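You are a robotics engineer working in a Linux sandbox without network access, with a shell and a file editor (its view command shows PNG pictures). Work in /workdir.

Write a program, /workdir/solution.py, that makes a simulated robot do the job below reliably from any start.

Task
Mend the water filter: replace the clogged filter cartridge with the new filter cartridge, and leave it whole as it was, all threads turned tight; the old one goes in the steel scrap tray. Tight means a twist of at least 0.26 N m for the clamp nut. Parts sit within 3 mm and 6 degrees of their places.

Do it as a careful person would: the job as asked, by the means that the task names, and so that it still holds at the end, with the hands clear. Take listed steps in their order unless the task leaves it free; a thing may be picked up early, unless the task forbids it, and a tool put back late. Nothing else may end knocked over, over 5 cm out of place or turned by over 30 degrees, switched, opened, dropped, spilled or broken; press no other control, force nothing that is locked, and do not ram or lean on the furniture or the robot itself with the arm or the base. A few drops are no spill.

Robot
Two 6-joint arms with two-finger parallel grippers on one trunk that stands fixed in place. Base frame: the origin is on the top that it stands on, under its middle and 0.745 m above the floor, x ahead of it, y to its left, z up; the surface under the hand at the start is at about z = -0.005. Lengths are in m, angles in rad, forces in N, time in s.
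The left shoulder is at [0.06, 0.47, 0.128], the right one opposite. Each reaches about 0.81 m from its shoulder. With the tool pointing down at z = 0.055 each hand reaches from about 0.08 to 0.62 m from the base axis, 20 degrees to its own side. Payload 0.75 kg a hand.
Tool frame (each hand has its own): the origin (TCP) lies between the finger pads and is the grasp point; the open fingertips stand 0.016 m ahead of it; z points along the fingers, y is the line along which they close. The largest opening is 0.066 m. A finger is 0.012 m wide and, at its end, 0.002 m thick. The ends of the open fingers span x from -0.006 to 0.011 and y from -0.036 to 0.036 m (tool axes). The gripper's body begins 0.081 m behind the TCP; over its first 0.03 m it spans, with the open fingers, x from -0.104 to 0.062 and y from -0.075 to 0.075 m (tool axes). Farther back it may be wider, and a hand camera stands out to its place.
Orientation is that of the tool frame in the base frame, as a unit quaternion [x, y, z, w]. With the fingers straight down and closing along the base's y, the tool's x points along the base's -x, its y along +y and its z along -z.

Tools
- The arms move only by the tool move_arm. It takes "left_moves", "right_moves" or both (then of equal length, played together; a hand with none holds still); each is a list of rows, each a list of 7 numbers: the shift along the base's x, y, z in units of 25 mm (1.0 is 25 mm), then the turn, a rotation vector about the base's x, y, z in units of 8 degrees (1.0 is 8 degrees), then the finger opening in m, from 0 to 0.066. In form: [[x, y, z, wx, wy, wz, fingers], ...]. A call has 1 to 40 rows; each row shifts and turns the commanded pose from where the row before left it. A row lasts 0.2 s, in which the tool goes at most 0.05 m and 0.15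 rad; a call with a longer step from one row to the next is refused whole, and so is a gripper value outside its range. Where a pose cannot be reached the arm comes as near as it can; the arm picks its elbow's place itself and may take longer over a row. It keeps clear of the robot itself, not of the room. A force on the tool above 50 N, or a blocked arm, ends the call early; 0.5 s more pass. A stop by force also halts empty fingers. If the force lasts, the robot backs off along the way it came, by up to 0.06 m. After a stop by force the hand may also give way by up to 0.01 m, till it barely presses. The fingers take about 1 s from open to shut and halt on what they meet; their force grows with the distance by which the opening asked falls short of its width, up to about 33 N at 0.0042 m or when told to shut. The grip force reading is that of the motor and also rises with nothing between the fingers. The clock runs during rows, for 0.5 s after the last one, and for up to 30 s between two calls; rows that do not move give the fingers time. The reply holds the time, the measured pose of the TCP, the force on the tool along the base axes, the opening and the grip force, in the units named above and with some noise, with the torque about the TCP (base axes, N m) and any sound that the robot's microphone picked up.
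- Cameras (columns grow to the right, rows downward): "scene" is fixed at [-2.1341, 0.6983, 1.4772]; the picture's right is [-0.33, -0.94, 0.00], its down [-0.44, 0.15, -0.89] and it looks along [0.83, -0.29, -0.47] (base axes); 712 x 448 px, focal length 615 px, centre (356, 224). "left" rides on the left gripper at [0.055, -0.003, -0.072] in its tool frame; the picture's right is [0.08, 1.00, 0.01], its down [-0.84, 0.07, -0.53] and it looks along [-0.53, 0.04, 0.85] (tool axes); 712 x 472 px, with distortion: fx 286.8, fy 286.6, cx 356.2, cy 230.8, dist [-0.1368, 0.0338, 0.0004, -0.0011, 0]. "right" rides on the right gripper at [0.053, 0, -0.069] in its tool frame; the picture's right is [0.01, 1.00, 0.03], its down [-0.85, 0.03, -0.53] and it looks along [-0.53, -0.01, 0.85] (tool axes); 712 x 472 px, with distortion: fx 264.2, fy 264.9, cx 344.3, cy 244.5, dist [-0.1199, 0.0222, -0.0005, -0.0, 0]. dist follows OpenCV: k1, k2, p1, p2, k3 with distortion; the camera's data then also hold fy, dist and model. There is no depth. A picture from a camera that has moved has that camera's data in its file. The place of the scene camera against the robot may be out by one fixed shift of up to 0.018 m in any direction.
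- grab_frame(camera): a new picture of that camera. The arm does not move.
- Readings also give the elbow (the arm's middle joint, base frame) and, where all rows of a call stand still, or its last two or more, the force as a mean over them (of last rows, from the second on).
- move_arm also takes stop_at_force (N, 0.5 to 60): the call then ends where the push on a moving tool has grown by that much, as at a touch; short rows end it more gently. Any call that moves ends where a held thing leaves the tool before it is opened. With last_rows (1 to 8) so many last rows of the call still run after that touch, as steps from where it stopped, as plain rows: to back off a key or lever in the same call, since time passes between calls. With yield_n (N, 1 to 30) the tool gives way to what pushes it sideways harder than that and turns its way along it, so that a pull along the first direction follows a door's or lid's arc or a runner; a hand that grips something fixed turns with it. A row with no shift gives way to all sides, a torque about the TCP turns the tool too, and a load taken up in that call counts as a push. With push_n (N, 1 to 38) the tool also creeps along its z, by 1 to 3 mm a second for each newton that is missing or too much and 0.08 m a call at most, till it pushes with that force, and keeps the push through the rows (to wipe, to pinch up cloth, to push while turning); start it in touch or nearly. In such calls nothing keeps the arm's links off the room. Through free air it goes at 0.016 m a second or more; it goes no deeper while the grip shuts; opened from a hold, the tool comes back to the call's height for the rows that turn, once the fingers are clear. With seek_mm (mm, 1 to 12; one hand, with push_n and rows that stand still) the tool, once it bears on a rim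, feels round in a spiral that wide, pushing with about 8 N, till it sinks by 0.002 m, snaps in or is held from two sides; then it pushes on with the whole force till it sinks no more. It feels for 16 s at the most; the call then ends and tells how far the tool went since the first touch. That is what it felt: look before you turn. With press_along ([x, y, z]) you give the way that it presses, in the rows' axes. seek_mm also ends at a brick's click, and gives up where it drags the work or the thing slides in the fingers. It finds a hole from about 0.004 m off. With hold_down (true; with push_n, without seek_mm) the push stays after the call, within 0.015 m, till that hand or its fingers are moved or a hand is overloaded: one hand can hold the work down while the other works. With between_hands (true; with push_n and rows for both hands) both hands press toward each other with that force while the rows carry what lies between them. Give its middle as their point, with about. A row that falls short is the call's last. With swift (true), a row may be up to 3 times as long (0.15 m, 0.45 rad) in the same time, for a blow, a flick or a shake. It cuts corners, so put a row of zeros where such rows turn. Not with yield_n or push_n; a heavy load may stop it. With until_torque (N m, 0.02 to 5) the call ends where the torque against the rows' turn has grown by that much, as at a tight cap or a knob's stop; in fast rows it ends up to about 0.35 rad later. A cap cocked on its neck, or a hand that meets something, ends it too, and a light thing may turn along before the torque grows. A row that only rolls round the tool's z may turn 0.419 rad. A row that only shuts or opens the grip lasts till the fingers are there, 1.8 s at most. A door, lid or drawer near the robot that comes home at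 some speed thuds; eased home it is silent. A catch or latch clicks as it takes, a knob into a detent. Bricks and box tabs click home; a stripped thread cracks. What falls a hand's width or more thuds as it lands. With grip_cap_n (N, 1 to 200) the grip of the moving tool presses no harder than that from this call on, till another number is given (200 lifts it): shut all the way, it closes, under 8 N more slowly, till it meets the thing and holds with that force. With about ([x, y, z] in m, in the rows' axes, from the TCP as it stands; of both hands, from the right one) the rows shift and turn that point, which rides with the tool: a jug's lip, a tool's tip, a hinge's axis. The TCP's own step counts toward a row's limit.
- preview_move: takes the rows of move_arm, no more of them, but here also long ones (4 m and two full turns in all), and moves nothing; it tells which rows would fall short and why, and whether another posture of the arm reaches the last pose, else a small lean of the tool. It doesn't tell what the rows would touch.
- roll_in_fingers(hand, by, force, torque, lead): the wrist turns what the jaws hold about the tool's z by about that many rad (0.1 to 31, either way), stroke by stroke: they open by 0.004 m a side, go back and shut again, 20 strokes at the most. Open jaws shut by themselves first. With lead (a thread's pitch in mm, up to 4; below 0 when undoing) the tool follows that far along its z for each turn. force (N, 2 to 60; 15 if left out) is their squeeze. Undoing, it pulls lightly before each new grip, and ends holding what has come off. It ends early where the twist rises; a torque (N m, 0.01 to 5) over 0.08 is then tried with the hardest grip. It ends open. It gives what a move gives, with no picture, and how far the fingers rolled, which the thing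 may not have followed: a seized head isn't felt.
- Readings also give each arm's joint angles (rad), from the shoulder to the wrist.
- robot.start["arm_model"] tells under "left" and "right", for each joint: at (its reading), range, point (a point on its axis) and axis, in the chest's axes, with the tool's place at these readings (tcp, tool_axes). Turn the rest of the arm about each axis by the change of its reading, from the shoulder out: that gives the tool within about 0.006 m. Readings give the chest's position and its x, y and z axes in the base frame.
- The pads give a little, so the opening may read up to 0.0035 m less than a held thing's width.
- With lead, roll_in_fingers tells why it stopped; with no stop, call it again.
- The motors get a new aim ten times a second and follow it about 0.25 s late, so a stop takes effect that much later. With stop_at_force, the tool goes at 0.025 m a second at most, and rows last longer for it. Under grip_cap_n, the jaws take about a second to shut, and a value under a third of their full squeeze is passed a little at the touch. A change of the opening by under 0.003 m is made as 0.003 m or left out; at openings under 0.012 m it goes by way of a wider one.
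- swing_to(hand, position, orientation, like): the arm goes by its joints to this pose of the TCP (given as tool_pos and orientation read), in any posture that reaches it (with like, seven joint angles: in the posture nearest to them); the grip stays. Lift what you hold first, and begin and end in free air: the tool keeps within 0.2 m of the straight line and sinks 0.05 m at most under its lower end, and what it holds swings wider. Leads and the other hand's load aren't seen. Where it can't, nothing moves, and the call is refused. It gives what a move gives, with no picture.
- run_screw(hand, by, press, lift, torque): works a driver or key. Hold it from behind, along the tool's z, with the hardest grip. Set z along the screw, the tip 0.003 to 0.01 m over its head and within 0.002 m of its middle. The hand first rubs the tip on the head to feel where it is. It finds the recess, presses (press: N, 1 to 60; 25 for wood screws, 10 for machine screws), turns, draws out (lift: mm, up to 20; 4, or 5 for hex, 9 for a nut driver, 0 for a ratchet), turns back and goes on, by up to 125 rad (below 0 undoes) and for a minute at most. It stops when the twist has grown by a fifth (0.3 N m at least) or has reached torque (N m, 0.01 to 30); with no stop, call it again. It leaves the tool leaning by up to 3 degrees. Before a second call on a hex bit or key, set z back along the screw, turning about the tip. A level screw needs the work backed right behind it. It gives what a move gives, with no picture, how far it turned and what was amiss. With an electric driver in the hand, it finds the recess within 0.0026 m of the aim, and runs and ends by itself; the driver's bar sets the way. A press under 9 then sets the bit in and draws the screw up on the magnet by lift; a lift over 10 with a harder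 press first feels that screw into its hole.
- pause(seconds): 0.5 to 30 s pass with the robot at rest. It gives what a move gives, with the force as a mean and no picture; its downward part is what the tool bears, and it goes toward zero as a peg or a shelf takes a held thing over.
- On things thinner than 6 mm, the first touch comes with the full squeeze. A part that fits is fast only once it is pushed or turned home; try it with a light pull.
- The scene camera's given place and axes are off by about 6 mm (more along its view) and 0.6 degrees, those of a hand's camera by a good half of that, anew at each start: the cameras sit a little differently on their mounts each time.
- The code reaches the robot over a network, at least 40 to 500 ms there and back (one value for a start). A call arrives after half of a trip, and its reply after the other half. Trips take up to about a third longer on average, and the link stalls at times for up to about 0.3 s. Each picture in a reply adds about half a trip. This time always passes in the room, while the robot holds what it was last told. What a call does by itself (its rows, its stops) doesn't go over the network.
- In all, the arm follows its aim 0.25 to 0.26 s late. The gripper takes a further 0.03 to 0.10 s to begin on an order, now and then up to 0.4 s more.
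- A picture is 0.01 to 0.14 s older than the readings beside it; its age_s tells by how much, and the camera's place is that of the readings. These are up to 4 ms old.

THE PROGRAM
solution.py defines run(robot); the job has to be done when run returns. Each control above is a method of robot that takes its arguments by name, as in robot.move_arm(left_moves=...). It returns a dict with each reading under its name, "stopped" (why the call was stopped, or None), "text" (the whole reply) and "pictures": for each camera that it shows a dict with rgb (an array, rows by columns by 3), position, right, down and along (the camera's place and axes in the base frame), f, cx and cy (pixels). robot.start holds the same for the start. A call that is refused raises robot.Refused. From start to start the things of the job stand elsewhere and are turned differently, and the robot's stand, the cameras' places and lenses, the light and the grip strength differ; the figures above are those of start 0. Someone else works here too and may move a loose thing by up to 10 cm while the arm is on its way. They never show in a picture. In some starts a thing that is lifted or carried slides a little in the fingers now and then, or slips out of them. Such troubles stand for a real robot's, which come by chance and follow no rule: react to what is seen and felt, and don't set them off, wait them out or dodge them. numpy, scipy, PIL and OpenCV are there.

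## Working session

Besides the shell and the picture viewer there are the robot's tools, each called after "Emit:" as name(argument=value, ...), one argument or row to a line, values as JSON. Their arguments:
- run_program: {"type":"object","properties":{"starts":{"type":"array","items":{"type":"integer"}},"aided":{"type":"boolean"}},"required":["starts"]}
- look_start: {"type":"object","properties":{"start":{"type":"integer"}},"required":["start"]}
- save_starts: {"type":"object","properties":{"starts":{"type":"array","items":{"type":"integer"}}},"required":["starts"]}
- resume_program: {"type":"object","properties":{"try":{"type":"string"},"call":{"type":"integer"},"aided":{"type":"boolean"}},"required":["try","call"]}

Start 0 reads:
time: 0.0
left_tool_pos: [0.273, 0.0941, 0.3059]
left_orientation: [0.001, 1.0, 0.007, -0.004]
left_ft_force: [0.9, 0.8, 1.1]
left_wrist_torque: [0.05, 0.04, -0.01]
left_opening: 0.066
left_grasp_force: 0.1
left_joint angles: [1.056, 0.349, 0.0, 0.824, 0.0, 1.984, 1.052]
left_elbow: [0.138, 0.332, 0.389]
right_tool_pos: [0.2598, -0.1247, 0.3058]
right_orientation: [-0.002, 1.0, -0.007, -0.004]
right_ft_force: [-0.5, -0.1, -0.1]
right_wrist_torque: [-0.03, -0.03, 0.04]
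right_opening: 0.066
right_grasp_force: 0.1
right_joint angles: [1.045, 0.199, 0.0, 1.049, 0.002, 1.909, 1.042]
right_elbow: [0.119, -0.368, 0.41]
chest position: [0.0001, 0.0, 0.1282]
chest axes: [[1.0, 0.0002, 0.0], [-0.0002, 1.0, 0.0], [0.0, 0.0, 1.0]]
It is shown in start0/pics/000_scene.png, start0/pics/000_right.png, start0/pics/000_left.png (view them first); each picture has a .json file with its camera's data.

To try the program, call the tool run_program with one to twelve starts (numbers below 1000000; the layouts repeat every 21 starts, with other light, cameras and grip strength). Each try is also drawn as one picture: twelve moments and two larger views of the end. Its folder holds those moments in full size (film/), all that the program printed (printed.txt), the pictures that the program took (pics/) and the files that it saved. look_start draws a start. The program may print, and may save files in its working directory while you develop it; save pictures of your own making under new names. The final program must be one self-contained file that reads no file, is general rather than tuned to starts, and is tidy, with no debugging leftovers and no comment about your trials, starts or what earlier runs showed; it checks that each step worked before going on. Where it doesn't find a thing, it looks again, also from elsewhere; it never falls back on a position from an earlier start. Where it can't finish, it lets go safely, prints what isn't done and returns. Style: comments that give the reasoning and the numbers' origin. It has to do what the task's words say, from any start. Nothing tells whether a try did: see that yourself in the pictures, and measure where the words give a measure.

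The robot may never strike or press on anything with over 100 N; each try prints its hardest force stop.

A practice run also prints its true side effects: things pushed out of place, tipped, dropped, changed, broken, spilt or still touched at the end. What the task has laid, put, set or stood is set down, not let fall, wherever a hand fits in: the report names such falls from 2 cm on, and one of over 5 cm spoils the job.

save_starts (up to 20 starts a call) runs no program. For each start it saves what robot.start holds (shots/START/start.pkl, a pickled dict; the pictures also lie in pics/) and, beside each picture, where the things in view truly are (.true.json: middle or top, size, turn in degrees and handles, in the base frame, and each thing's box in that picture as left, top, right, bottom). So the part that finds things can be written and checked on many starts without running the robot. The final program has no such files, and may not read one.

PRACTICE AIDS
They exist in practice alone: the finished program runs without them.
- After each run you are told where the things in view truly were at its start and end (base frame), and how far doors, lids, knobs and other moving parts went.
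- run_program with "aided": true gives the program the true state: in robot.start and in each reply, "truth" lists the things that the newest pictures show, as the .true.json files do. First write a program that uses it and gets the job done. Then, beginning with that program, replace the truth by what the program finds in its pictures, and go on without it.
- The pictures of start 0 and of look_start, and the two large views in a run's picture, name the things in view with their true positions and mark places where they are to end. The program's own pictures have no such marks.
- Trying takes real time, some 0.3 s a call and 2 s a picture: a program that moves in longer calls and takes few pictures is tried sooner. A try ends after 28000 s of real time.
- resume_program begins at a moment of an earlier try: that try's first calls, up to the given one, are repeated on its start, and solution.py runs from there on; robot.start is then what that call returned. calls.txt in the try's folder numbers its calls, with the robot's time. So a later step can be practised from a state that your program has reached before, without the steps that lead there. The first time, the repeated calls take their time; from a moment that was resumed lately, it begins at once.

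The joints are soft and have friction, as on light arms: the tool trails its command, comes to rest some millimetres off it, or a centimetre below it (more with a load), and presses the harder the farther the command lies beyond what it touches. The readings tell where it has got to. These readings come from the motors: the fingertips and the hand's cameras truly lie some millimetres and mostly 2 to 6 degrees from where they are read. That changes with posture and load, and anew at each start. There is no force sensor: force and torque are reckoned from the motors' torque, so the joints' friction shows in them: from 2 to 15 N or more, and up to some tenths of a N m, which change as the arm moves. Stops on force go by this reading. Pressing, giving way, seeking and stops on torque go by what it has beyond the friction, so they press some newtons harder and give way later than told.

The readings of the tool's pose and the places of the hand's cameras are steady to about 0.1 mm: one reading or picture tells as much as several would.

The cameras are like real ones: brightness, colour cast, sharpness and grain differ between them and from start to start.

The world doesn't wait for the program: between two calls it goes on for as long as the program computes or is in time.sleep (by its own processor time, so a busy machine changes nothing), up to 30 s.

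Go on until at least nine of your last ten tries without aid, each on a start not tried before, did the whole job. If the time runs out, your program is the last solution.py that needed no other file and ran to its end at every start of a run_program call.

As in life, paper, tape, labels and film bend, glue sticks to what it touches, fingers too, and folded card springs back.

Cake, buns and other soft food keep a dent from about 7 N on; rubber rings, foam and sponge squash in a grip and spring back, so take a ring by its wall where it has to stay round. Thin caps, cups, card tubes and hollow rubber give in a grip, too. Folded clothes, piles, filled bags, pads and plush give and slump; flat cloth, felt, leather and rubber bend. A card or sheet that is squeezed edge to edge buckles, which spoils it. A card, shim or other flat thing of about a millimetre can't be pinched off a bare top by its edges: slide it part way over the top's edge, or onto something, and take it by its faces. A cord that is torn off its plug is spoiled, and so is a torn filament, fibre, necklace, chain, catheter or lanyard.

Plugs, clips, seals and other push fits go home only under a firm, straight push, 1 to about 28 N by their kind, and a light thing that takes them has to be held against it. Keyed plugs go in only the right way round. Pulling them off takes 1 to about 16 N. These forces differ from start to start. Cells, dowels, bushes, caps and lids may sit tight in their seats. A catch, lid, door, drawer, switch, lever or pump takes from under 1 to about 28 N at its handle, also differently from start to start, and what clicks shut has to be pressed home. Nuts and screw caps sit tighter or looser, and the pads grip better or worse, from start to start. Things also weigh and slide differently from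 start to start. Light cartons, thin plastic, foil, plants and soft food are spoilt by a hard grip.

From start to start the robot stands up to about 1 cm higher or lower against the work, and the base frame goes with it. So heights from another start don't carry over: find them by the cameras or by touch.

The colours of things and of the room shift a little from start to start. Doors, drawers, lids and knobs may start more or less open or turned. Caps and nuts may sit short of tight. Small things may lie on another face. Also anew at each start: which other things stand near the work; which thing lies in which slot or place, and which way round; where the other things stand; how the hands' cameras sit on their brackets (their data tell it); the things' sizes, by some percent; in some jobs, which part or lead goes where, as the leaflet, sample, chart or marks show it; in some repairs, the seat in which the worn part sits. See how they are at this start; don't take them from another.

```bash
cd /workdir; ls -laR . | head -50; cat start0/pics/*.json; nproc; free -g; python3 -c "import cv2, numpy, scipy; print(cv2.__version__, numpy.__version__, scipy.__version__)"
```

```text
.:
total 16
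drwxr-xr-x  4 agent agent 4096 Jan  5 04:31 .
drwxr-xr-x 22 root  root  4096 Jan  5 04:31 ..
drwxr-xr-x  2 agent agent 4096 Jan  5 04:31 pics
drwxr-xr-x  3 agent agent 4096 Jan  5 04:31 start0

./pics:
total 8
drwxr-xr-x 2 agent agent 4096 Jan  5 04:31 .
drwxr-xr-x 4 agent agent 4096 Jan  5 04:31 ..

./start0:
total 12
drwxr-xr-x 3 agent agent 4096 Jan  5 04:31 .
drwxr-xr-x 4 agent agent 4096 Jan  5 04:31 ..
drwxr-xr-x 2 agent agent 4096 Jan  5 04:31 pics

./start0/pics:
total 1372
drwxr-xr-x 2 agent agent   4096 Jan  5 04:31 .
drwxr-xr-x 3 agent agent   4096 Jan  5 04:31 ..
-rw-r--r-- 1 agent agent    277 Jan  1  1970 000_left.json
-rw-r--r-- 1 agent agent 450191 Jan  1  1970 000_left.png
-rw-r--r-- 1 agent agent    276 Jan  1  1970 000_right.json
-rw-r--r-- 1 agent agent 508864 Jan  1  1970 000_right.png
-rw-r--r-- 1 agent agent    199 Jan  1  1970 000_scene.json
-rw-r--r-- 1 agent agent 417854 Jan  1  1970 000_scene.png
{"position": [0.2178, 0.0913, 0.3781], "right": [-0.0807, 0.9967, 0.0101], "down": [0.8466, 0.0632, 0.5284], "along": [0.5261, 0.0512, -0.8489], "f": 286.8, "cx": 356.2, "cy": 230.8, "fy": 286.6, "dist": [-0.1368, 0.0338, 0.0004, -0.0011, 0], "model": "radial", "age_s": 0.076}{"position": [0.2065, -0.1239, 0.376], "right": [-0.0182, 0.9991, -0.0388], "down": [0.8531, 0.0357, 0.5204], "along": [0.5213, -0.0236, -0.853], "f": 264.2, "cx": 344.3, "cy": 244.5, "fy": 264.9, "dist": [-0.1199, 0.0222, -0.0005, -0.0, 0], "model": "radial", "age_s": 0.082}{"position": [-2.1341, 0.6983, 1.4772], "right": [-0.3327, -0.943, 0.0], "down": [-0.4386, 0.1547, -0.8853], "along": [0.8349, -0.2945, -0.4651], "f": 615.4, "cx": 356.0, "cy": 224.0, "age_s": 0.087}2
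               total        used        free      shared  buff/cache   available
Mem:               3           0           3           0           0           3
Swap:              0           0           0
4.12.0 2.3.5 1.16.1
```

View /workdir/start0/pics/000_scene.png

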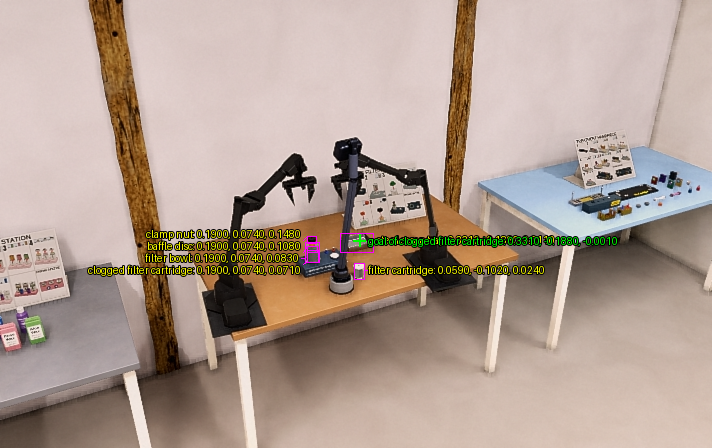

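View /workdir/start0/pics/000_right.png

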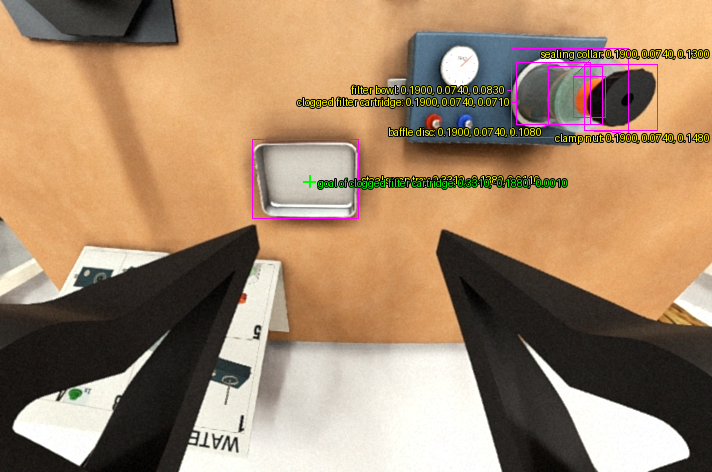

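View /workdir/start0/pics/000_left.png

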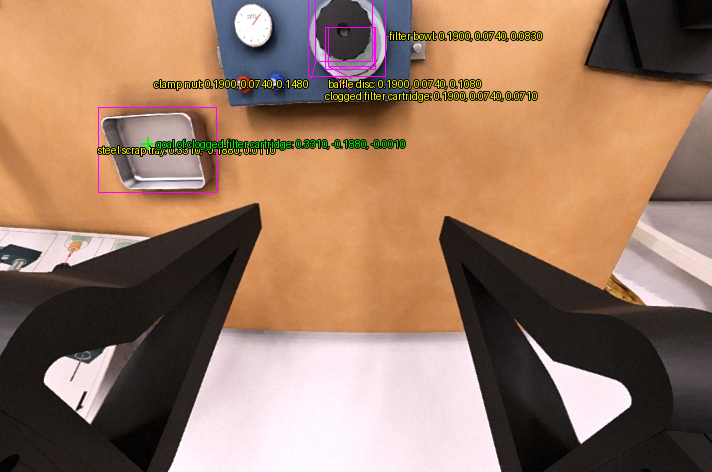

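Emit:
save_starts(
  starts=[0,1,2,3,4,5,6,7,8,9,10,11,12,13,14,15,16,17,18,19],
)

```text
shots/0: start.pkl, pics/000_scene.true.json, pics/000_right.true.json, pics/000_left.true.json
shots/1: start.pkl, pics/000_scene.true.json, pics/000_right.true.json, pics/000_left.true.json
shots/2: start.pkl, pics/000_scene.true.json, pics/000_right.true.json, pics/000_left.true.json
shots/3: start.pkl, pics/000_scene.true.json, pics/000_right.true.json, pics/000_left.true.json
shots/4: start.pkl, pics/000_scene.true.json, pics/000_right.true.json, pics/000_left.true.json
shots/5: start.pkl, pics/000_scene.true.json, pics/000_right.true.json, pics/000_left.true.json
shots/6: start.pkl, pics/000_scene.true.json, pics/000_right.true.json, pics/000_left.true.json
shots/7: start.pkl, pics/000_scene.true.json, pics/000_right.true.json, pics/000_left.true.json
shots/8: start.pkl, pics/000_scene.true.json, pics/000_right.true.json, pics/000_left.true.json
shots/9: start.pkl, pics/000_scene.true.json, pics/000_right.true.json, pics/000_left.true.json
shots/10: start.pkl, pics/000_scene.true.json, pics/000_right.true.json, pics/000_left.true.json
shots/11: start.pkl, pics/000_scene.true.json, pics/000_right.true.json, pics/000_left.true.json
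shots/12: start.pkl, pics/000_scene.true.json, pics/000_right.true.json, pics/000_left.true.json
shots/13: start.pkl, pics/000_scene.true.json, pics/000_right.true.json, pics/000_left.true.json
shots/14: start.pkl, pics/000_scene.true.json, pics/000_right.true.json, pics/000_left.true.json
shots/15: start.pkl, pics/000_scene.true.json, pics/000_right.true.json, pics/000_left.true.json
shots/16: start.pkl, pics/000_scene.true.json, pics/000_right.true.json, pics/000_left.true.json
shots/17: start.pkl, pics/000_scene.true.json, pics/000_right.true.json, pics/000_left.true.json
shots/18: start.pkl, pics/000_scene.true.json, pics/000_right.true.json, pics/000_left.true.json
shots/19: start.pkl, pics/000_scene.true.json, pics/000_right.true.json, pics/000_left.true.json
```

```bash
cd /workdir; ls -R shots | head -40; cat shots/0/pics/*.true.json
```

```text
shots:
0
1
10
11
12
13
14
15
16
17
18
19
2
3
4
5
6
7
8
9

shots/0:
pics
start.pkl

shots/0/pics:
000_left.json
000_left.png
000_left.true.json
000_right.json
000_right.png
000_right.true.json
000_scene.json
000_scene.png
000_scene.true.json

shots/1:
pics
start.pkl
{"time_s": 0.0, "things": [{"name": "filter cartridge", "centre": [0.059, -0.102, 0.024], "size": [0.046, 0.046, 0.057], "yaw": 166.0, "tilt": 0, "foot_top_z": [-0.005, 0.052]}, {"name": "baffle disc", "centre": [0.19, 0.074, 0.108], "size": [0.044, 0.044, 0.017], "yaw": -83.0, "tilt": 0, "foot_top_z": [0.1, 0.117], "box": [328, 27, 374, 66]}, {"name": "filter bowl", "centre": [0.19, 0.074, 0.083], "size": [0.06, 0.06, 0.08], "yaw": -83.0, "tilt": 0, "foot_top_z": [0.043, 0.123], "box": [308, -6, 385, 76]}, {"name": "sealing collar", "centre": [0.19, 0.074, 0.13], "size": [0.029, 0.029, 0.014], "yaw": -83.0, "tilt": 0, "foot_top_z": [0.123, 0.136]}, {"name":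 "clamp nut", "centre": [0.19, 0.074, 0.148], "size": [0.037, 0.037, 0.021], "yaw": -101.0, "tilt": 0, "foot_top_z": [0.137, 0.158], "box": [315, -2, 372, 61]}, {"name": "clogged filter cartridge", "centre": [0.19, 0.074, 0.071], "size": [0.046, 0.046, 0.057], "yaw": -83.0, "tilt": 0, "foot_top_z": [0.043, 0.1], "box": [325, 27, 375, 69]}, {"name": "steel scrap tray", "top": [0.331, -0.188, -0.001], "size": [0.127, 0.095], "yaw": 95.0}, {"name": "mousse bottle", "centre": [0.219, 0.224, 0.075], "size": [0.052, 0.058, 0.16], "yaw": 11.0, "tilt": 0, "foot_top_z": [-0.005, 0.155], "box": [452, 62, 555, 128]}, {"name": "steel scrap tray", "centre": [0.331, -0.188, 0.011], "size": [0.137, 0.104, 0.032], "yaw": 95.0, "tilt": 0, "foot_top_z": [-0.005, 0.027], "box": [98, 107, 216, 192]}]}{"time_s": 0.0, "things": [{"name": "filter cartridge", "centre": [0.059, -0.102, 0.024], "size": [0.046, 0.046, 0.057], "yaw": 166.0, "tilt": 0, "foot_top_z": [-0.005, 0.052]}, {"name": "baffle disc", "centre": [0.19, 0.074, 0.108], "size": [0.044, 0.044, 0.017], "yaw": -83.0, "tilt": 0, "foot_top_z": [0.1, 0.117], "box": [548, 66, 602, 124]}, {"name": "filter bowl", "centre": [0.19, 0.074, 0.083], "size": [0.06, 0.06, 0.08], "yaw": -83.0, "tilt": 0, "foot_top_z": [0.043, 0.123], "box": [511, 48, 628, 137]}, {"name": "sealing collar", "centre": [0.19, 0.074, 0.13], "size": [0.029, 0.029, 0.014], "yaw": -83.0, "tilt": 0, "foot_top_z": [0.123, 0.136], "box": [573, 76, 605, 117]}, {"name": "clamp nut", "centre": [0.19, 0.074, 0.148], "size": [0.037, 0.037, 0.021], "yaw": -101.0, "tilt": 0, "foot_top_z": [0.137, 0.158], "box": [584, 64, 657, 130]}, {"name": "clogged filter cartridge", "centre": [0.19, 0.074, 0.071], "size": [0.046, 0.046, 0.057], "yaw": -83.0, "tilt": 0, "foot_top_z": [0.043, 0.1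], "box": [516, 62, 590, 124]}, {"name": "steel scrap tray", "top": [0.331, -0.188, -0.001], "size": [0.127, 0.095], "yaw": 95.0}, {"name": "mousse bottle", "centre": [0.219, 0.224, 0.075], "size": [0.052, 0.058, 0.16], "yaw": 11.0, "tilt": 0, "foot_top_z": [-0.005, 0.155], "box": [590, 113, 714, 176]}, {"name": "steel scrap tray", "centre": [0.331, -0.188, 0.011], "size": [0.137, 0.104, 0.032], "yaw": 95.0, "tilt": 0, "foot_top_z": [-0.005, 0.027], "box": [252, 139, 358, 218]}]}{"time_s": 0.0, "things": [{"name": "filter cartridge", "centre": [0.059, -0.102, 0.024], "size": [0.046, 0.046, 0.057], "yaw": 166.0, "tilt": 0, "foot_top_z": [-0.005, 0.052], "box": [354, 263, 364, 279]}, {"name": "baffle disc", "centre": [0.19, 0.074, 0.108], "size": [0.044, 0.044, 0.017], "yaw": -83.0, "tilt": 0, "foot_top_z": [0.1, 0.117], "box": [307, 246, 317, 252]}, {"name": "filter bowl", "centre": [0.19, 0.074, 0.083], "size": [0.06, 0.06, 0.08], "yaw": -83.0, "tilt": 0, "foot_top_z": [0.043, 0.123], "box": [305, 242, 319, 262]}, {"name": "sealing collar", "centre": [0.19, 0.074, 0.13], "size": [0.029, 0.029, 0.014], "yaw": -83.0, "tilt": 0, "foot_top_z": [0.123, 0.136]}, {"name": "clamp nut", "centre": [0.19, 0.074, 0.148], "size": [0.037, 0.037, 0.021], "yaw": -101.0, "tilt": 0, "foot_top_z": [0.137, 0.158], "box": [307, 236, 316, 243]}, {"name": "clogged filter cartridge", "centre": [0.19, 0.074, 0.071], "size": [0.046, 0.046, 0.057], "yaw": -83.0, "tilt": 0, "foot_top_z": [0.043, 0.1], "box": [307, 250, 318, 262]}, {"name": "steel scrap tray", "top": [0.331, -0.188, -0.001], "size": [0.127, 0.095], "yaw": 95.0}, {"name": "mousse bottle", "centre": [0.219, 0.224, 0.075], "size": [0.052, 0.058, 0.16], "yaw": 11.0, "tilt": 0, "foot_top_z": [-0.005, 0.155], "box": [271, 239, 284, 275]},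 {"name": "steel scrap tray", "centre": [0.331, -0.188, 0.011], "size": [0.137, 0.104, 0.032], "yaw": 95.0, "tilt": 0, "foot_top_z": [-0.005, 0.027], "box": [340, 233, 373, 252]}]}
```

```bash
cd /workdir; cat > summ.py <<'E'
import json,pickle,sys
import numpy as np
for s in range(20):
    t=json.load(open(f'shots/{s}/pics/000_scene.true.json'))
    d=pickle.load(open(f'shots/{s}/start.pkl','rb'))
    print('---',s,d['left_tool_pos'],d['right_tool_pos'],d['chest position'] if 'chest position' in d else '')
    for x in t['things']:
        print('   ',x['name'],x.get('centre',x.get('top')),x['size'],x['yaw'],x.get('tilt'),x.get('foot_top_z'),{k:v for k,v in x.items() if k not in('name','centre','top','size','yaw','tilt','foot_top_z','box')})
d=pickle.load(open(f'shots/0/start.pkl','rb'))
for k,v in d.items():
    if k!='pictures': print(k,v)
    else: print({c:{a:(b if a!='rgb' else b.shape) for a,b in p.items()} for c,p in v.items()})
E
python3 summ.py
```

```text
--- 0 [0.273, 0.0941, 0.3059] [0.2598, -0.1247, 0.3058] [0.0001, 0.0, 0.1282]
    filter cartridge [0.059, -0.102, 0.024] [0.046, 0.046, 0.057] 166.0 0 [-0.005, 0.052] {}
    baffle disc [0.19, 0.074, 0.108] [0.044, 0.044, 0.017] -83.0 0 [0.1, 0.117] {}
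    filter bowl [0.19, 0.074, 0.083] [0.06, 0.06, 0.08] -83.0 0 [0.043, 0.123] {}
    sealing collar [0.19, 0.074, 0.13] [0.029, 0.029, 0.014] -83.0 0 [0.123, 0.136] {}
    clamp nut [0.19, 0.074, 0.148] [0.037, 0.037, 0.021] -101.0 0 [0.137, 0.158] {}
    clogged filter cartridge [0.19, 0.074, 0.071] [0.046, 0.046, 0.057] -83.0 0 [0.043, 0.1] {}
    steel scrap tray [0.331, -0.188, -0.001] [0.127, 0.095] 95.0 None None {}
    mousse bottle [0.219, 0.224, 0.075] [0.052, 0.058, 0.16] 11.0 0 [-0.005, 0.155] {}
    steel scrap tray [0.331, -0.188, 0.011] [0.137, 0.104, 0.032] 95.0 0 [-0.005, 0.027] {}
--- 1 [0.2968, 0.1924, 0.2966] [0.278, -0.0782, 0.2953] [0.0, 0.0, 0.128]
    filter cartridge [0.31, 0.006, 0.025] [0.042, 0.042, 0.052] -33.0 0 [-0.001, 0.051] {}
    baffle disc [0.155, 0.098, 0.102] [0.04, 0.04, 0.015] -84.0 0 [0.095, 0.11] {}
    filter bowl [0.155, 0.098, 0.079] [0.055, 0.055, 0.073] -84.0 0 [0.043, 0.116] {}
    clamp nut [0.155, 0.098, 0.137] [0.034, 0.034, 0.019] -84.0 0 [0.128, 0.147] {}
    clogged filter cartridge [0.155, 0.098, 0.069] [0.042, 0.042, 0.052] -84.0 0 [0.043, 0.095] {}
    steel scrap tray [0.175, -0.184, 0.004] [0.113, 0.103] 138.0 None None {}
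    steel scrap tray [0.175, -0.184, 0.015] [0.123, 0.113, 0.032] 138.0 0 [-0.001, 0.031] {}
    leaflet [0.433, -0.393, 0.124] [0.396, 0.182, 0.25] -75.0 0 [-0.001, 0.25] {}
--- 2 [0.2862, 0.2085, 0.3001] [0.2848, -0.0495, 0.2991] [-0.0001, -0.0001, 0.128]
    filter cartridge [0.163, -0.042, 0.024] [0.043, 0.043, 0.054] -36.0 0 [-0.003, 0.051] {}
    baffle disc [0.15, 0.182, 0.104] [0.041, 0.041, 0.016] -83.0 0 [0.096, 0.112] {}
    filter bowl [0.15, 0.182, 0.08] [0.057, 0.057, 0.076] -83.0 0 [0.042, 0.118] {}
    sealing collar [0.15, 0.182, 0.124] [0.028, 0.028, 0.013] -83.0 0 [0.118, 0.131] {}
    clamp nut [0.15, 0.182, 0.143] [0.035, 0.035, 0.02] -113.0 0 [0.133, 0.153] {}
    clogged filter cartridge [0.15, 0.182, 0.069] [0.043, 0.043, 0.054] -83.0 0 [0.042, 0.096] {}
    steel scrap tray [0.275, -0.313, 0.001] [0.116, 0.098] -68.0 None None {}
    rose wax refill [0.296, 0.297, 0.05] [0.052, 0.026, 0.107] -131.0 0 [-0.003, 0.104] {}
    steel scrap tray [0.275, -0.313, 0.011] [0.125, 0.108, 0.029] -68.0 0 [-0.003, 0.026] {}
--- 3 [0.2776, 0.3949, 0.2971] [0.3005, -0.4692, 0.3249] [0.0001, 0.0, 0.128]
    filter cartridge [0.087, 0.089, 0.018] [0.044, 0.044, 0.055] 171.0 0 [-0.009, 0.046] {}
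    baffle disc [0.172, 0.167, 0.1] [0.042, 0.042, 0.016] -95.0 0 [0.092, 0.108] {}
    filter bowl [0.172, 0.167, 0.075] [0.058, 0.058, 0.077] -95.0 0 [0.037, 0.114] {}
    clamp nut [0.172, 0.167, 0.139] [0.036, 0.036, 0.02] 38.0 0 [0.129, 0.149] {}
    clogged filter cartridge [0.172, 0.167, 0.064] [0.044, 0.044, 0.055] -95.0 0 [0.037, 0.092] {}
    steel scrap tray [0.024, -0.263, -0.005] [0.122, 0.093] -77.0 None None {}
    leaflet [0.381, -0.394, 0.133] [0.451, 0.207, 0.285] -90.0 0 [-0.009, 0.275] {}
--- 4 [0.2767, 0.3141, 0.3118] [0.3001, -0.4701, 0.3245] [0.0001, -0.0001, 0.1281]
    filter cartridge [0.061, -0.086, 0.027] [0.046, 0.046, 0.057] 165.0 0 [-0.002, 0.056] {}
    baffle disc [0.105, 0.233, 0.112] [0.044, 0.044, 0.017] -88.0 0 [0.104, 0.121] {}
    filter bowl [0.105, 0.233, 0.087] [0.061, 0.061, 0.08] -88.0 0 [0.046, 0.127] {}
    clamp nut [0.105, 0.233, 0.151] [0.038, 0.038, 0.021] -88.0 0 [0.14, 0.161] {}
    clogged filter cartridge [0.105, 0.233, 0.075] [0.046, 0.046, 0.057] -88.0 0 [0.046, 0.104] {}
    steel scrap tray [0.137, -0.274, 0.003] [0.13, 0.095] -86.0 None None {}
    leaflet [0.372, -0.361, 0.141] [0.451, 0.207, 0.285] -85.0 0 [-0.002, 0.283] {}
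    steel scrap tray [0.137, -0.274, 0.014] [0.141, 0.104, 0.031] -86.0 0 [-0.002, 0.029] {}
--- 5 [0.2591, 0.1276, 0.295] [0.2746, -0.09, 0.2945] [-0.0001, -0.0, 0.1279]
    filter cartridge [0.321, -0.048, 0.024] [0.042, 0.042, 0.052] -39.0 0 [-0.002, 0.05] {}
    baffle disc [0.171, 0.075, 0.102] [0.04, 0.04, 0.015] -88.0 0 [0.094, 0.109] {}
    filter bowl [0.171, 0.075, 0.078] [0.055, 0.055, 0.073] -88.0 0 [0.042, 0.115] {}
    sealing collar [0.171, 0.075, 0.121] [0.027, 0.027, 0.012] -88.0 0 [0.115, 0.127] {}
    clamp nut [0.171, 0.075, 0.137] [0.034, 0.034, 0.019] -88.0 0 [0.127, 0.146] {}
    clogged filter cartridge [0.171, 0.075, 0.068] [0.042, 0.042, 0.052] -88.0 0 [0.042, 0.094] {}
    steel scrap tray [0.114, -0.178, 0.002] [0.12, 0.103] -56.0 None None {}
    steel scrap tray [0.114, -0.178, 0.014] [0.13, 0.113, 0.032] -56.0 0 [-0.002, 0.029] {}
--- 6 [0.2923, 0.1998, 0.2931] [0.2835, -0.0563, 0.2919] [-0.0, -0.0001, 0.1279]
    filter cartridge [0.103, 0.088, 0.018] [0.043, 0.043, 0.054] -17.0 0 [-0.009, 0.045] {}
    baffle disc [0.209, 0.106, 0.098] [0.041, 0.041, 0.016] -92.0 0 [0.09, 0.106] {}
    filter bowl [0.209, 0.106, 0.074] [0.057, 0.057, 0.075] -92.0 0 [0.036, 0.112] {}
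    sealing collar [0.209, 0.106, 0.118] [0.027, 0.027, 0.013] -92.0 0 [0.112, 0.124] {}
    clamp nut [0.209, 0.106, 0.134] [0.035, 0.035, 0.02] -92.0 0 [0.124, 0.144] {}
    clogged filter cartridge [0.209, 0.106, 0.063] [0.043, 0.043, 0.054] -92.0 0 [0.036, 0.09] {}
    steel scrap tray [0.229, -0.2, -0.005] [0.113, 0.105] -131.0 None None {}
    steel scrap tray [0.229, -0.2, 0.005] [0.122, 0.116, 0.028] -131.0 0 [-0.009, 0.019] {}
--- 7 [0.2808, 0.0675, 0.3096] [0.2993, -0.1887, 0.3108] [0.0, -0.0003, 0.1279]
    filter cartridge [0.182, -0.17, 0.025] [0.047, 0.047, 0.059] 83.0 0 [-0.005, 0.054] {}
    baffle disc [0.208, 0.102, 0.111] [0.045, 0.045, 0.017] -96.0 0 [0.103, 0.12] {}
    filter bowl [0.208, 0.102, 0.085] [0.062, 0.062, 0.082] -96.0 0 [0.044, 0.126] {}
    sealing collar [0.208, 0.102, 0.133] [0.03, 0.03, 0.014] -96.0 0 [0.126, 0.14] {}
    clamp nut [0.208, 0.102, 0.152] [0.038, 0.038, 0.021] 49.0 0 [0.142, 0.163] {}
    clogged filter cartridge [0.208, 0.102, 0.074] [0.047, 0.047, 0.059] -96.0 0 [0.044, 0.103] {}
    steel scrap tray [0.216, -0.341, -0.001] [0.127, 0.092] -110.0 None None {}
    steel scrap tray [0.216, -0.341, 0.009] [0.138, 0.102, 0.028] -110.0 0 [-0.005, 0.024] {}
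    leaflet [0.4, -0.498, 0.133] [0.437, 0.2, 0.276] -95.0 0 [-0.005, 0.271] {}
--- 8 [0.2852, 0.2097, 0.297] [0.2839, -0.0527, 0.2958] [0.0002, -0.0001, 0.128]
    filter cartridge [0.182, -0.064, 0.025] [0.042, 0.042, 0.053] 60.0 0 [-0.002, 0.051] {}
    baffle disc [0.122, 0.112, 0.103] [0.04, 0.04, 0.015] -83.0 0 [0.095, 0.11] {}
    filter bowl [0.122, 0.112, 0.079] [0.055, 0.055, 0.074] -83.0 0 [0.042, 0.116] {}
    sealing collar [0.122, 0.112, 0.122] [0.027, 0.027, 0.012] -83.0 0 [0.116, 0.128] {}
    clamp nut [0.122, 0.112, 0.139] [0.034, 0.034, 0.019] 26.0 0 [0.13, 0.149] {}
    clogged filter cartridge [0.122, 0.112, 0.069] [0.042, 0.042, 0.053] -83.0 0 [0.042, 0.095] {}
    steel scrap tray [0.054, -0.173, 0.002] [0.117, 0.106] -72.0 None None {}
    polish remover pump [0.244, -0.214, 0.073] [0.056, 0.106, 0.149] 139.0 0 [-0.002, 0.147] {}
    steel scrap tray [0.054, -0.173, 0.014] [0.127, 0.117, 0.031] -72.0 0 [-0.002, 0.029] {}
    leaflet [0.442, -0.362, 0.136] [0.437, 0.2, 0.276] -103.0 0 [-0.002, 0.274] {}
--- 9 [0.3966, 0.4698, 0.2811] [0.326, -0.262, 0.2858] [-0.0002, -0.0001, 0.1279]
    filter cartridge [0.234, -0.2, 0.017] [0.041, 0.041, 0.051] -97.0 0 [-0.008, 0.043] {}
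    baffle disc [0.261, 0.074, 0.093] [0.039, 0.039, 0.015] -87.0 0 [0.085, 0.1] {}
    filter bowl [0.261, 0.074, 0.07] [0.054, 0.054, 0.071] -87.0 0 [0.034, 0.106] {}
    sealing collar [0.261, 0.074, 0.112] [0.026, 0.026, 0.012] -87.0 0 [0.106, 0.118] {}
    clamp nut [0.261, 0.074, 0.129] [0.033, 0.033, 0.019] 62.0 0 [0.119, 0.138] {}
    clogged filter cartridge [0.261, 0.074, 0.06] [0.041, 0.041, 0.051] -87.0 0 [0.034, 0.085] {}
    steel scrap tray [0.216, -0.419, -0.004] [0.116, 0.096] -68.0 None None {}
    steel scrap tray [0.216, -0.419, 0.006] [0.126, 0.105, 0.029] -68.0 0 [-0.008, 0.021] {}
    leaflet [0.578, -0.372, 0.115] [0.391, 0.179, 0.247] -96.0 0 [-0.008, 0.239] {}
--- 10 [0.2793, 0.0713, 0.2955] [0.3062, -0.1772, 0.2964] [-0.0, 0.0001, 0.128]
    filter cartridge [0.096, -0.022, 0.022] [0.043, 0.043, 0.053] -119.0 0 [-0.004, 0.049] {}
    baffle disc [0.261, 0.079, 0.102] [0.041, 0.041, 0.016] -91.0 0 [0.094, 0.109] {}
    filter bowl [0.261, 0.079, 0.078] [0.056, 0.056, 0.075] -91.0 0 [0.04, 0.115] {}
    sealing collar [0.261, 0.079, 0.122] [0.027, 0.027, 0.013] -91.0 0 [0.115, 0.128] {}
    clamp nut [0.261, 0.079, 0.139] [0.035, 0.035, 0.019] 87.0 0 [0.13, 0.149] {}
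    clogged filter cartridge [0.261, 0.079, 0.067] [0.043, 0.043, 0.053] -91.0 0 [0.04, 0.094] {}
    steel scrap tray [0.213, -0.402, -0.001] [0.121, 0.097] -80.0 None None {}
    steel scrap tray [0.213, -0.402, 0.01] [0.131, 0.107, 0.028] -80.0 0 [-0.004, 0.023] {}
--- 11 [0.3013, 0.2908, 0.3341] [0.3005, -0.4699, 0.3248] [-0.0002, -0.0001, 0.128]
    filter cartridge [0.122, 0.027, 0.022] [0.044, 0.044, 0.055] 82.0 0 [-0.005, 0.05] {}
    baffle disc [0.23, 0.121, 0.104] [0.042, 0.042, 0.016] -97.0 0 [0.096, 0.112] {}
    filter bowl [0.23, 0.121, 0.079] [0.058, 0.058, 0.077] -97.0 0 [0.041, 0.118] {}
    sealing collar [0.23, 0.121, 0.124] [0.028, 0.028, 0.013] -97.0 0 [0.117, 0.13] {}
    clamp nut [0.23, 0.121, 0.14] [0.036, 0.036, 0.02] -96.0 0 [0.13, 0.15] {}
    clogged filter cartridge [0.23, 0.121, 0.068] [0.044, 0.044, 0.055] -97.0 0 [0.041, 0.096] {}
    steel scrap tray [0.123, -0.153, -0.001] [0.128, 0.093] 99.0 None None {}
    leaflet [0.399, -0.475, 0.125] [0.411, 0.188, 0.26] -105.0 0 [-0.005, 0.255] {}
    after-wax oil bottle [0.22, -0.352, 0.049] [0.04, 0.04, 0.108] 101.0 0 [-0.005, 0.103] {}
--- 12 [0.2753, 0.2222, 0.2988] [0.3009, -0.4699, 0.3251] [0.0, 0.0001, 0.1281]
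    filter cartridge [0.254, 0.124, 0.018] [0.045, 0.045, 0.056] 31.0 0 [-0.01, 0.046] {}
    baffle disc [0.156, 0.119, 0.101] [0.043, 0.043, 0.016] -83.0 0 [0.093, 0.11] {}
    filter bowl [0.156, 0.119, 0.076] [0.059, 0.059, 0.078] -83.0 0 [0.037, 0.116] {}
    sealing collar [0.156, 0.119, 0.122] [0.029, 0.029, 0.013] -83.0 0 [0.116, 0.129] {}
    clamp nut [0.156, 0.119, 0.14] [0.037, 0.037, 0.02] 135.0 0 [0.13, 0.15] {}
    clogged filter cartridge [0.156, 0.119, 0.065] [0.045, 0.045, 0.056] -83.0 0 [0.037, 0.093] {}
    steel scrap tray [0.116, -0.291, -0.005] [0.118, 0.104] -50.0 None None {}
    leaflet [0.485, -0.366, 0.114] [0.39, 0.179, 0.246] -91.0 0 [-0.01, 0.237] {}
    steel scrap tray [0.116, -0.291, 0.006] [0.128, 0.114, 0.031] -50.0 0 [-0.01, 0.021] {}
--- 13 [0.265, 0.1147, 0.3018] [0.2751, -0.0873, 0.3012] [-0.0002, -0.0, 0.128]
    filter cartridge [0.182, -0.095, 0.02] [0.045, 0.045, 0.057] -47.0 0 [-0.008, 0.049] {}
    baffle disc [0.249, 0.089, 0.104] [0.043, 0.043, 0.016] -92.0 0 [0.096, 0.112] {}
    filter bowl [0.249, 0.089, 0.079] [0.06, 0.06, 0.079] -92.0 0 [0.039, 0.119] {}
    sealing collar [0.249, 0.089, 0.125] [0.029, 0.029, 0.013] -92.0 0 [0.119, 0.132] {}
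    clamp nut [0.249, 0.089, 0.143] [0.037, 0.037, 0.021] 163.0 0 [0.133, 0.153] {}
    clogged filter cartridge [0.249, 0.089, 0.068] [0.045, 0.045, 0.057] -92.0 0 [0.039, 0.096] {}
    steel scrap tray [0.321, -0.213, -0.004] [0.119, 0.096] -19.0 None None {}
    steel scrap tray [0.321, -0.213, 0.006] [0.128, 0.106, 0.029] -19.0 0 [-0.008, 0.021] {}
--- 14 [0.2636, 0.3854, 0.3363] [0.3004, -0.4698, 0.3243] [0.0001, -0.0, 0.128]
    filter cartridge [0.24, 0.075, 0.023] [0.044, 0.044, 0.056] -50.0 0 [-0.005, 0.051] {}
    baffle disc [0.125, 0.18, 0.105] [0.042, 0.042, 0.016] -84.0 0 [0.097, 0.113] {}
    filter bowl [0.125, 0.18, 0.08] [0.059, 0.059, 0.078] -84.0 0 [0.041, 0.119] {}
    clamp nut [0.125, 0.18, 0.145] [0.036, 0.036, 0.02] 173.0 0 [0.134, 0.155] {}
    clogged filter cartridge [0.125, 0.18, 0.069] [0.044, 0.044, 0.056] -84.0 0 [0.041, 0.097] {}
    washing-up liquid [0.293, -0.629, 0.108] [0.078, 0.05, 0.225] -62.0 0 [-0.005, 0.22] {}
    leaflet [0.46, -0.278, 0.12] [0.395, 0.181, 0.249] -76.0 0 [-0.005, 0.244] {}
--- 15 [0.3068, 0.2845, 0.2895] [0.3006, -0.4698, 0.3244] [-0.0001, 0.0001, 0.128]
    filter cartridge [0.068, 0.101, 0.017] [0.042, 0.042, 0.052] 121.0 0 [-0.009, 0.043] {}
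    baffle disc [0.199, 0.145, 0.095] [0.04, 0.04, 0.015] -86.0 0 [0.087, 0.102] {}
    filter bowl [0.199, 0.145, 0.071] [0.055, 0.055, 0.073] -86.0 0 [0.035, 0.108] {}
    sealing collar [0.199, 0.145, 0.114] [0.027, 0.027, 0.012] -86.0 0 [0.108, 0.12] {}
    clamp nut [0.199, 0.145, 0.13] [0.034, 0.034, 0.019] -86.0 0 [0.12, 0.139] {}
    clogged filter cartridge [0.199, 0.145, 0.061] [0.042, 0.042, 0.052] -86.0 0 [0.035, 0.087] {}
    steel scrap tray [0.21, -0.273, -0.006] [0.125, 0.094] -143.0 None None {}
    leaflet [0.502, -0.318, 0.126] [0.428, 0.196, 0.27] -69.0 0 [-0.009, 0.261] {}
    steel scrap tray [0.21, -0.273, 0.005] [0.135, 0.103, 0.028] -143.0 0 [-0.009, 0.019] {}
--- 16 [0.3035, 0.3693, 0.3318] [0.3007, -0.4698, 0.3244] [0.0001, 0.0, 0.1279]
    filter cartridge [0.088, 0.085, 0.021] [0.042, 0.042, 0.053] -53.0 0 [-0.005, 0.047] {}
    baffle disc [0.185, 0.163, 0.099] [0.04, 0.04, 0.015] -92.0 0 [0.091, 0.107] {}
    filter bowl [0.185, 0.163, 0.076] [0.056, 0.056, 0.074] -92.0 0 [0.039, 0.112] {}
    sealing collar [0.185, 0.163, 0.119] [0.027, 0.027, 0.012] -92.0 0 [0.112, 0.125] {}
    clamp nut [0.185, 0.163, 0.136] [0.034, 0.034, 0.019] -164.0 0 [0.127, 0.146] {}
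    clogged filter cartridge [0.185, 0.163, 0.065] [0.042, 0.042, 0.053] -92.0 0 [0.039, 0.091] {}
    steel scrap tray [0.251, -0.11, -0.002] [0.128, 0.096] 93.0 None None {}
    leaflet [0.459, -0.436, 0.121] [0.4, 0.183, 0.253] -84.0 0 [-0.005, 0.247] {}
    cream tube [0.385, 0.218, 0.08] [0.063, 0.043, 0.17] -128.0 0 [-0.005, 0.165] {}
    pre-wax gel bottle [0.251, -0.674, 0.049] [0.04, 0.04, 0.108] 1.0 0 [-0.005, 0.103] {}
    after-wax oil bottle [0.09, 0.289, 0.049] [0.04, 0.04, 0.108] -34.0 0 [-0.005, 0.103] {}
--- 17 [0.3007, 0.4709, 0.3241] [0.3118, -0.2784, 0.314] [0.0002, -0.0001, 0.128]
    filter cartridge [0.218, -0.267, 0.027] [0.047, 0.047, 0.059] 161.0 0 [-0.002, 0.056] {}
    baffle disc [0.185, 0.075, 0.114] [0.045, 0.045, 0.017] -88.0 0 [0.105, 0.122] {}
    filter bowl [0.185, 0.075, 0.088] [0.062, 0.062, 0.082] -88.0 0 [0.047, 0.129] {}
    clamp nut [0.185, 0.075, 0.153] [0.038, 0.038, 0.021] -88.0 0 [0.143, 0.164] {}
    clogged filter cartridge [0.185, 0.075, 0.076] [0.047, 0.047, 0.059] -88.0 0 [0.047, 0.105] {}
    steel scrap tray [0.271, -0.391, 0.002] [0.114, 0.104] -97.0 None None {}
    lotion tube [0.308, -0.195, 0.058] [0.048, 0.033, 0.12] 123.0 0 [-0.002, 0.118] {}
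    steel scrap tray [0.271, -0.391, 0.014] [0.123, 0.114, 0.032] -97.0 0 [-0.002, 0.03] {}
    leaflet [0.544, -0.389, 0.127] [0.41, 0.188, 0.259] -98.0 0 [-0.002, 0.256] {}
--- 18 [0.3047, 0.287, 0.312] [0.3006, -0.4698, 0.3251] [-0.0, -0.0001, 0.1281]
    filter cartridge [0.103, -0.077, 0.028] [0.046, 0.046, 0.057] -97.0 0 [-0.001, 0.057] {}
    baffle disc [0.139, 0.164, 0.113] [0.044, 0.044, 0.017] -88.0 0 [0.104, 0.121] {}
    filter bowl [0.139, 0.164, 0.087] [0.06, 0.06, 0.08] -88.0 0 [0.047, 0.127] {}
    sealing collar [0.139, 0.164, 0.134] [0.029, 0.029, 0.014] -88.0 0 [0.127, 0.141] {}
    clamp nut [0.139, 0.164, 0.152] [0.037, 0.037, 0.021] 136.0 0 [0.142, 0.162] {}
    clogged filter cartridge [0.139, 0.164, 0.076] [0.046, 0.046, 0.057] -88.0 0 [0.047, 0.104] {}
    steel scrap tray [0.21, -0.155, 0.003] [0.128, 0.097] 69.0 None None {}
    leaflet [0.476, -0.376, 0.138] [0.44, 0.202, 0.278] -84.0 0 [-0.001, 0.277] {}
    polish remover pump [0.193, -0.652, 0.074] [0.056, 0.106, 0.149] -49.0 0 [-0.001, 0.148] {}
--- 19 [0.3002, 0.187, 0.3091] [0.2767, -0.0834, 0.3083] [-0.0, -0.0, 0.1279]
    filter cartridge [0.332, -0.105, 0.021] [0.048, 0.048, 0.059] 56.0 0 [-0.008, 0.051] {}
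    baffle disc [0.201, 0.137, 0.109] [0.045, 0.045, 0.017] -89.0 0 [0.101, 0.118] {}
    filter bowl [0.201, 0.137, 0.083] [0.063, 0.063, 0.083] -89.0 0 [0.041, 0.124] {}
    sealing collar [0.201, 0.137, 0.131] [0.03, 0.03, 0.014] -89.0 0 [0.124, 0.138] {}
    clamp nut [0.201, 0.137, 0.149] [0.039, 0.039, 0.022] -89.0 0 [0.138, 0.16] {}
    clogged filter cartridge [0.201, 0.137, 0.071] [0.048, 0.048, 0.059] -89.0 0 [0.041, 0.101] {}
    steel scrap tray [0.064, -0.257, -0.004] [0.125, 0.103] -86.0 None None {}
    washing-up liquid [0.376, 0.266, 0.104] [0.078, 0.05, 0.225] -13.0 0 [-0.008, 0.217] {}
    polish remover pump [0.311, -0.335, 0.066] [0.056, 0.106, 0.149] 39.0 0 [-0.008, 0.141] {}
    steel scrap tray [0.064, -0.257, 0.007] [0.135, 0.113, 0.031] -86.0 0 [-0.008, 0.023] {}
stopped None
text time: 0.0
left_tool_pos: [0.273, 0.0941, 0.3059]
left_orientation: [0.001, 1.0, 0.007, -0.004]
left_ft_force: [0.9, 0.8, 1.1]
left_wrist_torque: [0.05, 0.04, -0.01]
left_opening: 0.066
left_grasp_force: 0.1
left_joint angles: [1.056, 0.349, 0.0, 0.824, 0.0, 1.984, 1.052]
left_elbow: [0.138, 0.332, 0.389]
right_tool_pos: [0.2598, -0.1247, 0.3058]
right_orientation: [-0.002, 1.0, -0.007, -0.004]
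right_ft_force: [-0.5, -0.1, -0.1]
right_wrist_torque: [-0.03, -0.03, 0.04]
right_opening: 0.066
right_grasp_force: 0.1
right_joint angles: [1.045, 0.199, 0.0, 1.049, 0.002, 1.909, 1.042]
right_elbow: [0.119, -0.368, 0.41]
chest position: [0.0001, 0.0, 0.1282]
chest axes: [[1.0, 0.0002, 0.0], [-0.0002, 1.0, 0.0], [0.0, 0.0, 1.0]]
time 0.0
left_tool_pos [0.273, 0.0941, 0.3059]
left_orientation [0.001, 1.0, 0.007, -0.004]
left_ft_force [0.9, 0.8, 1.1]
left_wrist_torque [0.05, 0.04, -0.01]
left_opening 0.066
left_grasp_force 0.1
left_joint angles [1.056, 0.349, 0.0, 0.824, 0.0, 1.984, 1.052]
left_elbow [0.138, 0.332, 0.389]
right_tool_pos [0.2598, -0.1247, 0.3058]
right_orientation [-0.002, 1.0, -0.007, -0.004]
right_ft_force [-0.5, -0.1, -0.1]
right_wrist_torque [-0.03, -0.03, 0.04]
right_opening 0.066
right_grasp_force 0.1
right_joint angles [1.045, 0.199, 0.0, 1.049, 0.002, 1.909, 1.042]
right_elbow [0.119, -0.368, 0.41]
chest position [0.0001, 0.0, 0.1282]
chest axes [[1.0, 0.0002, 0.0], [-0.0002, 1.0, 0.0], [0.0, 0.0, 1.0]]
{'scene': {'position': array([-2.1341,  0.6983,  1.4772]), 'right': array([-0.3327, -0.943 ,  0.    ]), 'down': array([-0.4386,  0.1547, -0.8853]), 'along': array([ 0.8349, -0.2945, -0.4651]), 'f': 615.4, 'cx': 356.0, 'cy': 224.0, 'age_s': 0.087, 'rgb': (448, 712, 3)}, 'right': {'position': array([ 0.2065, -0.1239,  0.376 ]), 'right': array([-0.0182,  0.9991, -0.0388]), 'down': array([0.8531, 0.0357, 0.5204]), 'along': array([ 0.5213, -0.0236, -0.853 ]), 'f': 264.2, 'cx': 344.3, 'cy': 244.5, 'fy': 264.9, 'dist': array([-0.1199,  0.0222, -0.0005, -0.    ,  0.    ]), 'model': 'radial', 'age_s': 0.082, 'rgb': (472, 712, 3)}, 'left': {'position': array([0.2178, 0.0913, 0.3781]), 'right': array([-0.0807,  0.9967,  0.0101]), 'down': array([0.8466, 0.0632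, 0.5284]), 'along': array([ 0.5261,  0.0512, -0.8489]), 'f': 286.8, 'cx': 356.2, 'cy': 230.8, 'fy': 286.6, 'dist': array([-0.1368,  0.0338,  0.0004, -0.0011,  0.    ]), 'model': 'radial', 'age_s': 0.076, 'rgb': (472, 712, 3)}}
arm_model {'left': {'at': [1.0554, 0.34976, 0.00017, 0.82362, 0.00035, 1.98409, 1.05208], 'range': [[-3.05433, 3.05433], [-1.81514, 1.22173], [0.0, 0.0], [0.03491, 3.10669], [-3.05433, 3.05433], [-1.8326, 2.19911], [-3.05433, 3.05433]], 'point': [[0.06, 0.47, -0.048], [0.06, 0.47, 0.0], [0.06, 0.47, 0.0], [0.1383, 0.3319, 0.2615], [0.2292, 0.1714, 0.3389], [0.2746, 0.0912, 0.3776], [0.2738, 0.0926, 0.2728]], 'axis': [[0.0, 0.0, -1.0], [0.8701, 0.4929, 0.0], [0.0, 0.0, 0.0], [0.8701, 0.4929, 0.0], [-0.4545, 0.8023, -0.387], [0.8701, 0.4928, -0.0003], [0.0081, -0.0137, 0.9999]], 'slides': [False, False, False, False, False, False, False], 'tcp': [0.2731, 0.0939, 0.1778], 'tool_axes': [[-1.0, 0.0026, 0.0073], [0.0027, 0.9999, 0.0137], [-0.0073, 0.0137, -0.9999]]}, 'right': {'at': [1.04545, 0.19879, 0.0, 1.04894, 0.00105, 1.91009, 1.04126], 'range': [[-3.05433, 3.05433], [-1.81514, 1.22173], [0.0, 0.0], [0.03491, 3.10669], [-3.05433, 3.05433], [-1.8326, 2.19911], [-3.05433, 3.05433]], 'point': [[0.06, -0.47, -0.048], [0.06, -0.47, 0.0], [0.06, -0.47, 0.0], [0.119, -0.3682, 0.2824], [0.2141, -0.2042, 0.3459], [0.2617, -0.1221, 0.3776], [0.2607, -0.1235, 0.2729]], 'axis': [[0.0, 0.0, 1.0], [-0.8651, 0.5015, 0.0], [0.0, 0.0, 0.0], [-0.8651, 0.5015, 0.0], [0.4756, 0.8204, 0.3175], [-0.8653, 0.5013, 0.0009], [-0.0089, -0.0135, -0.9999]], 'slides': [False, False, False, False, False, False, False], 'tcp': [0.26, -0.1248, 0.1779], 'tool_axes': [[-1.0, -0.0037, 0.0082], [-0.0038, 0.9999, -0.0135], [-0.0081, -0.0135, -0.9999]]}}
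```

```bash
cd /workdir; cat > mont.py <<'E'
import sys,cv2,numpy as np
def mont(files,out,cols=2,scale=1.0):
    ims=[cv2.imread(f) if isinstance(f,str) else f for f in files]
    h=max(i.shape[0] for i in ims);w=max(i.shape[1] for i in ims)
    rows=(len(ims)+cols-1)//cols
    M=np.zeros((rows*h,cols*w,3),np.uint8)
    for k,i in enumerate(ims):
        i=i.copy()
        if isinstance(files[k],str): cv2.putText(i,files[k][-32:],(5,i.shape[0]-8),0,0.5,(0,255,0),1)
        M[k//cols*h:k//cols*h+i.shape[0],k%cols*w:k%cols*w+i.shape[1]]=i
    if scale!=1: M=cv2.resize(M,None,fx=scale,fy=scale,interpolation=cv2.INTER_AREA if scale<1 else cv2.INTER_CUBIC)
    cv2.imwrite(out,M)
if __name__=='__main__':
    mont(sys.argv[4:],sys.argv[1],int(sys.argv[2]),float(sys.argv[3]))
E
mkdir -p v; python3 mont.py v/a.png 2 1 shots/{0,1,2,3}/pics/000_{right,left}.png
```

```text
(no output)
```

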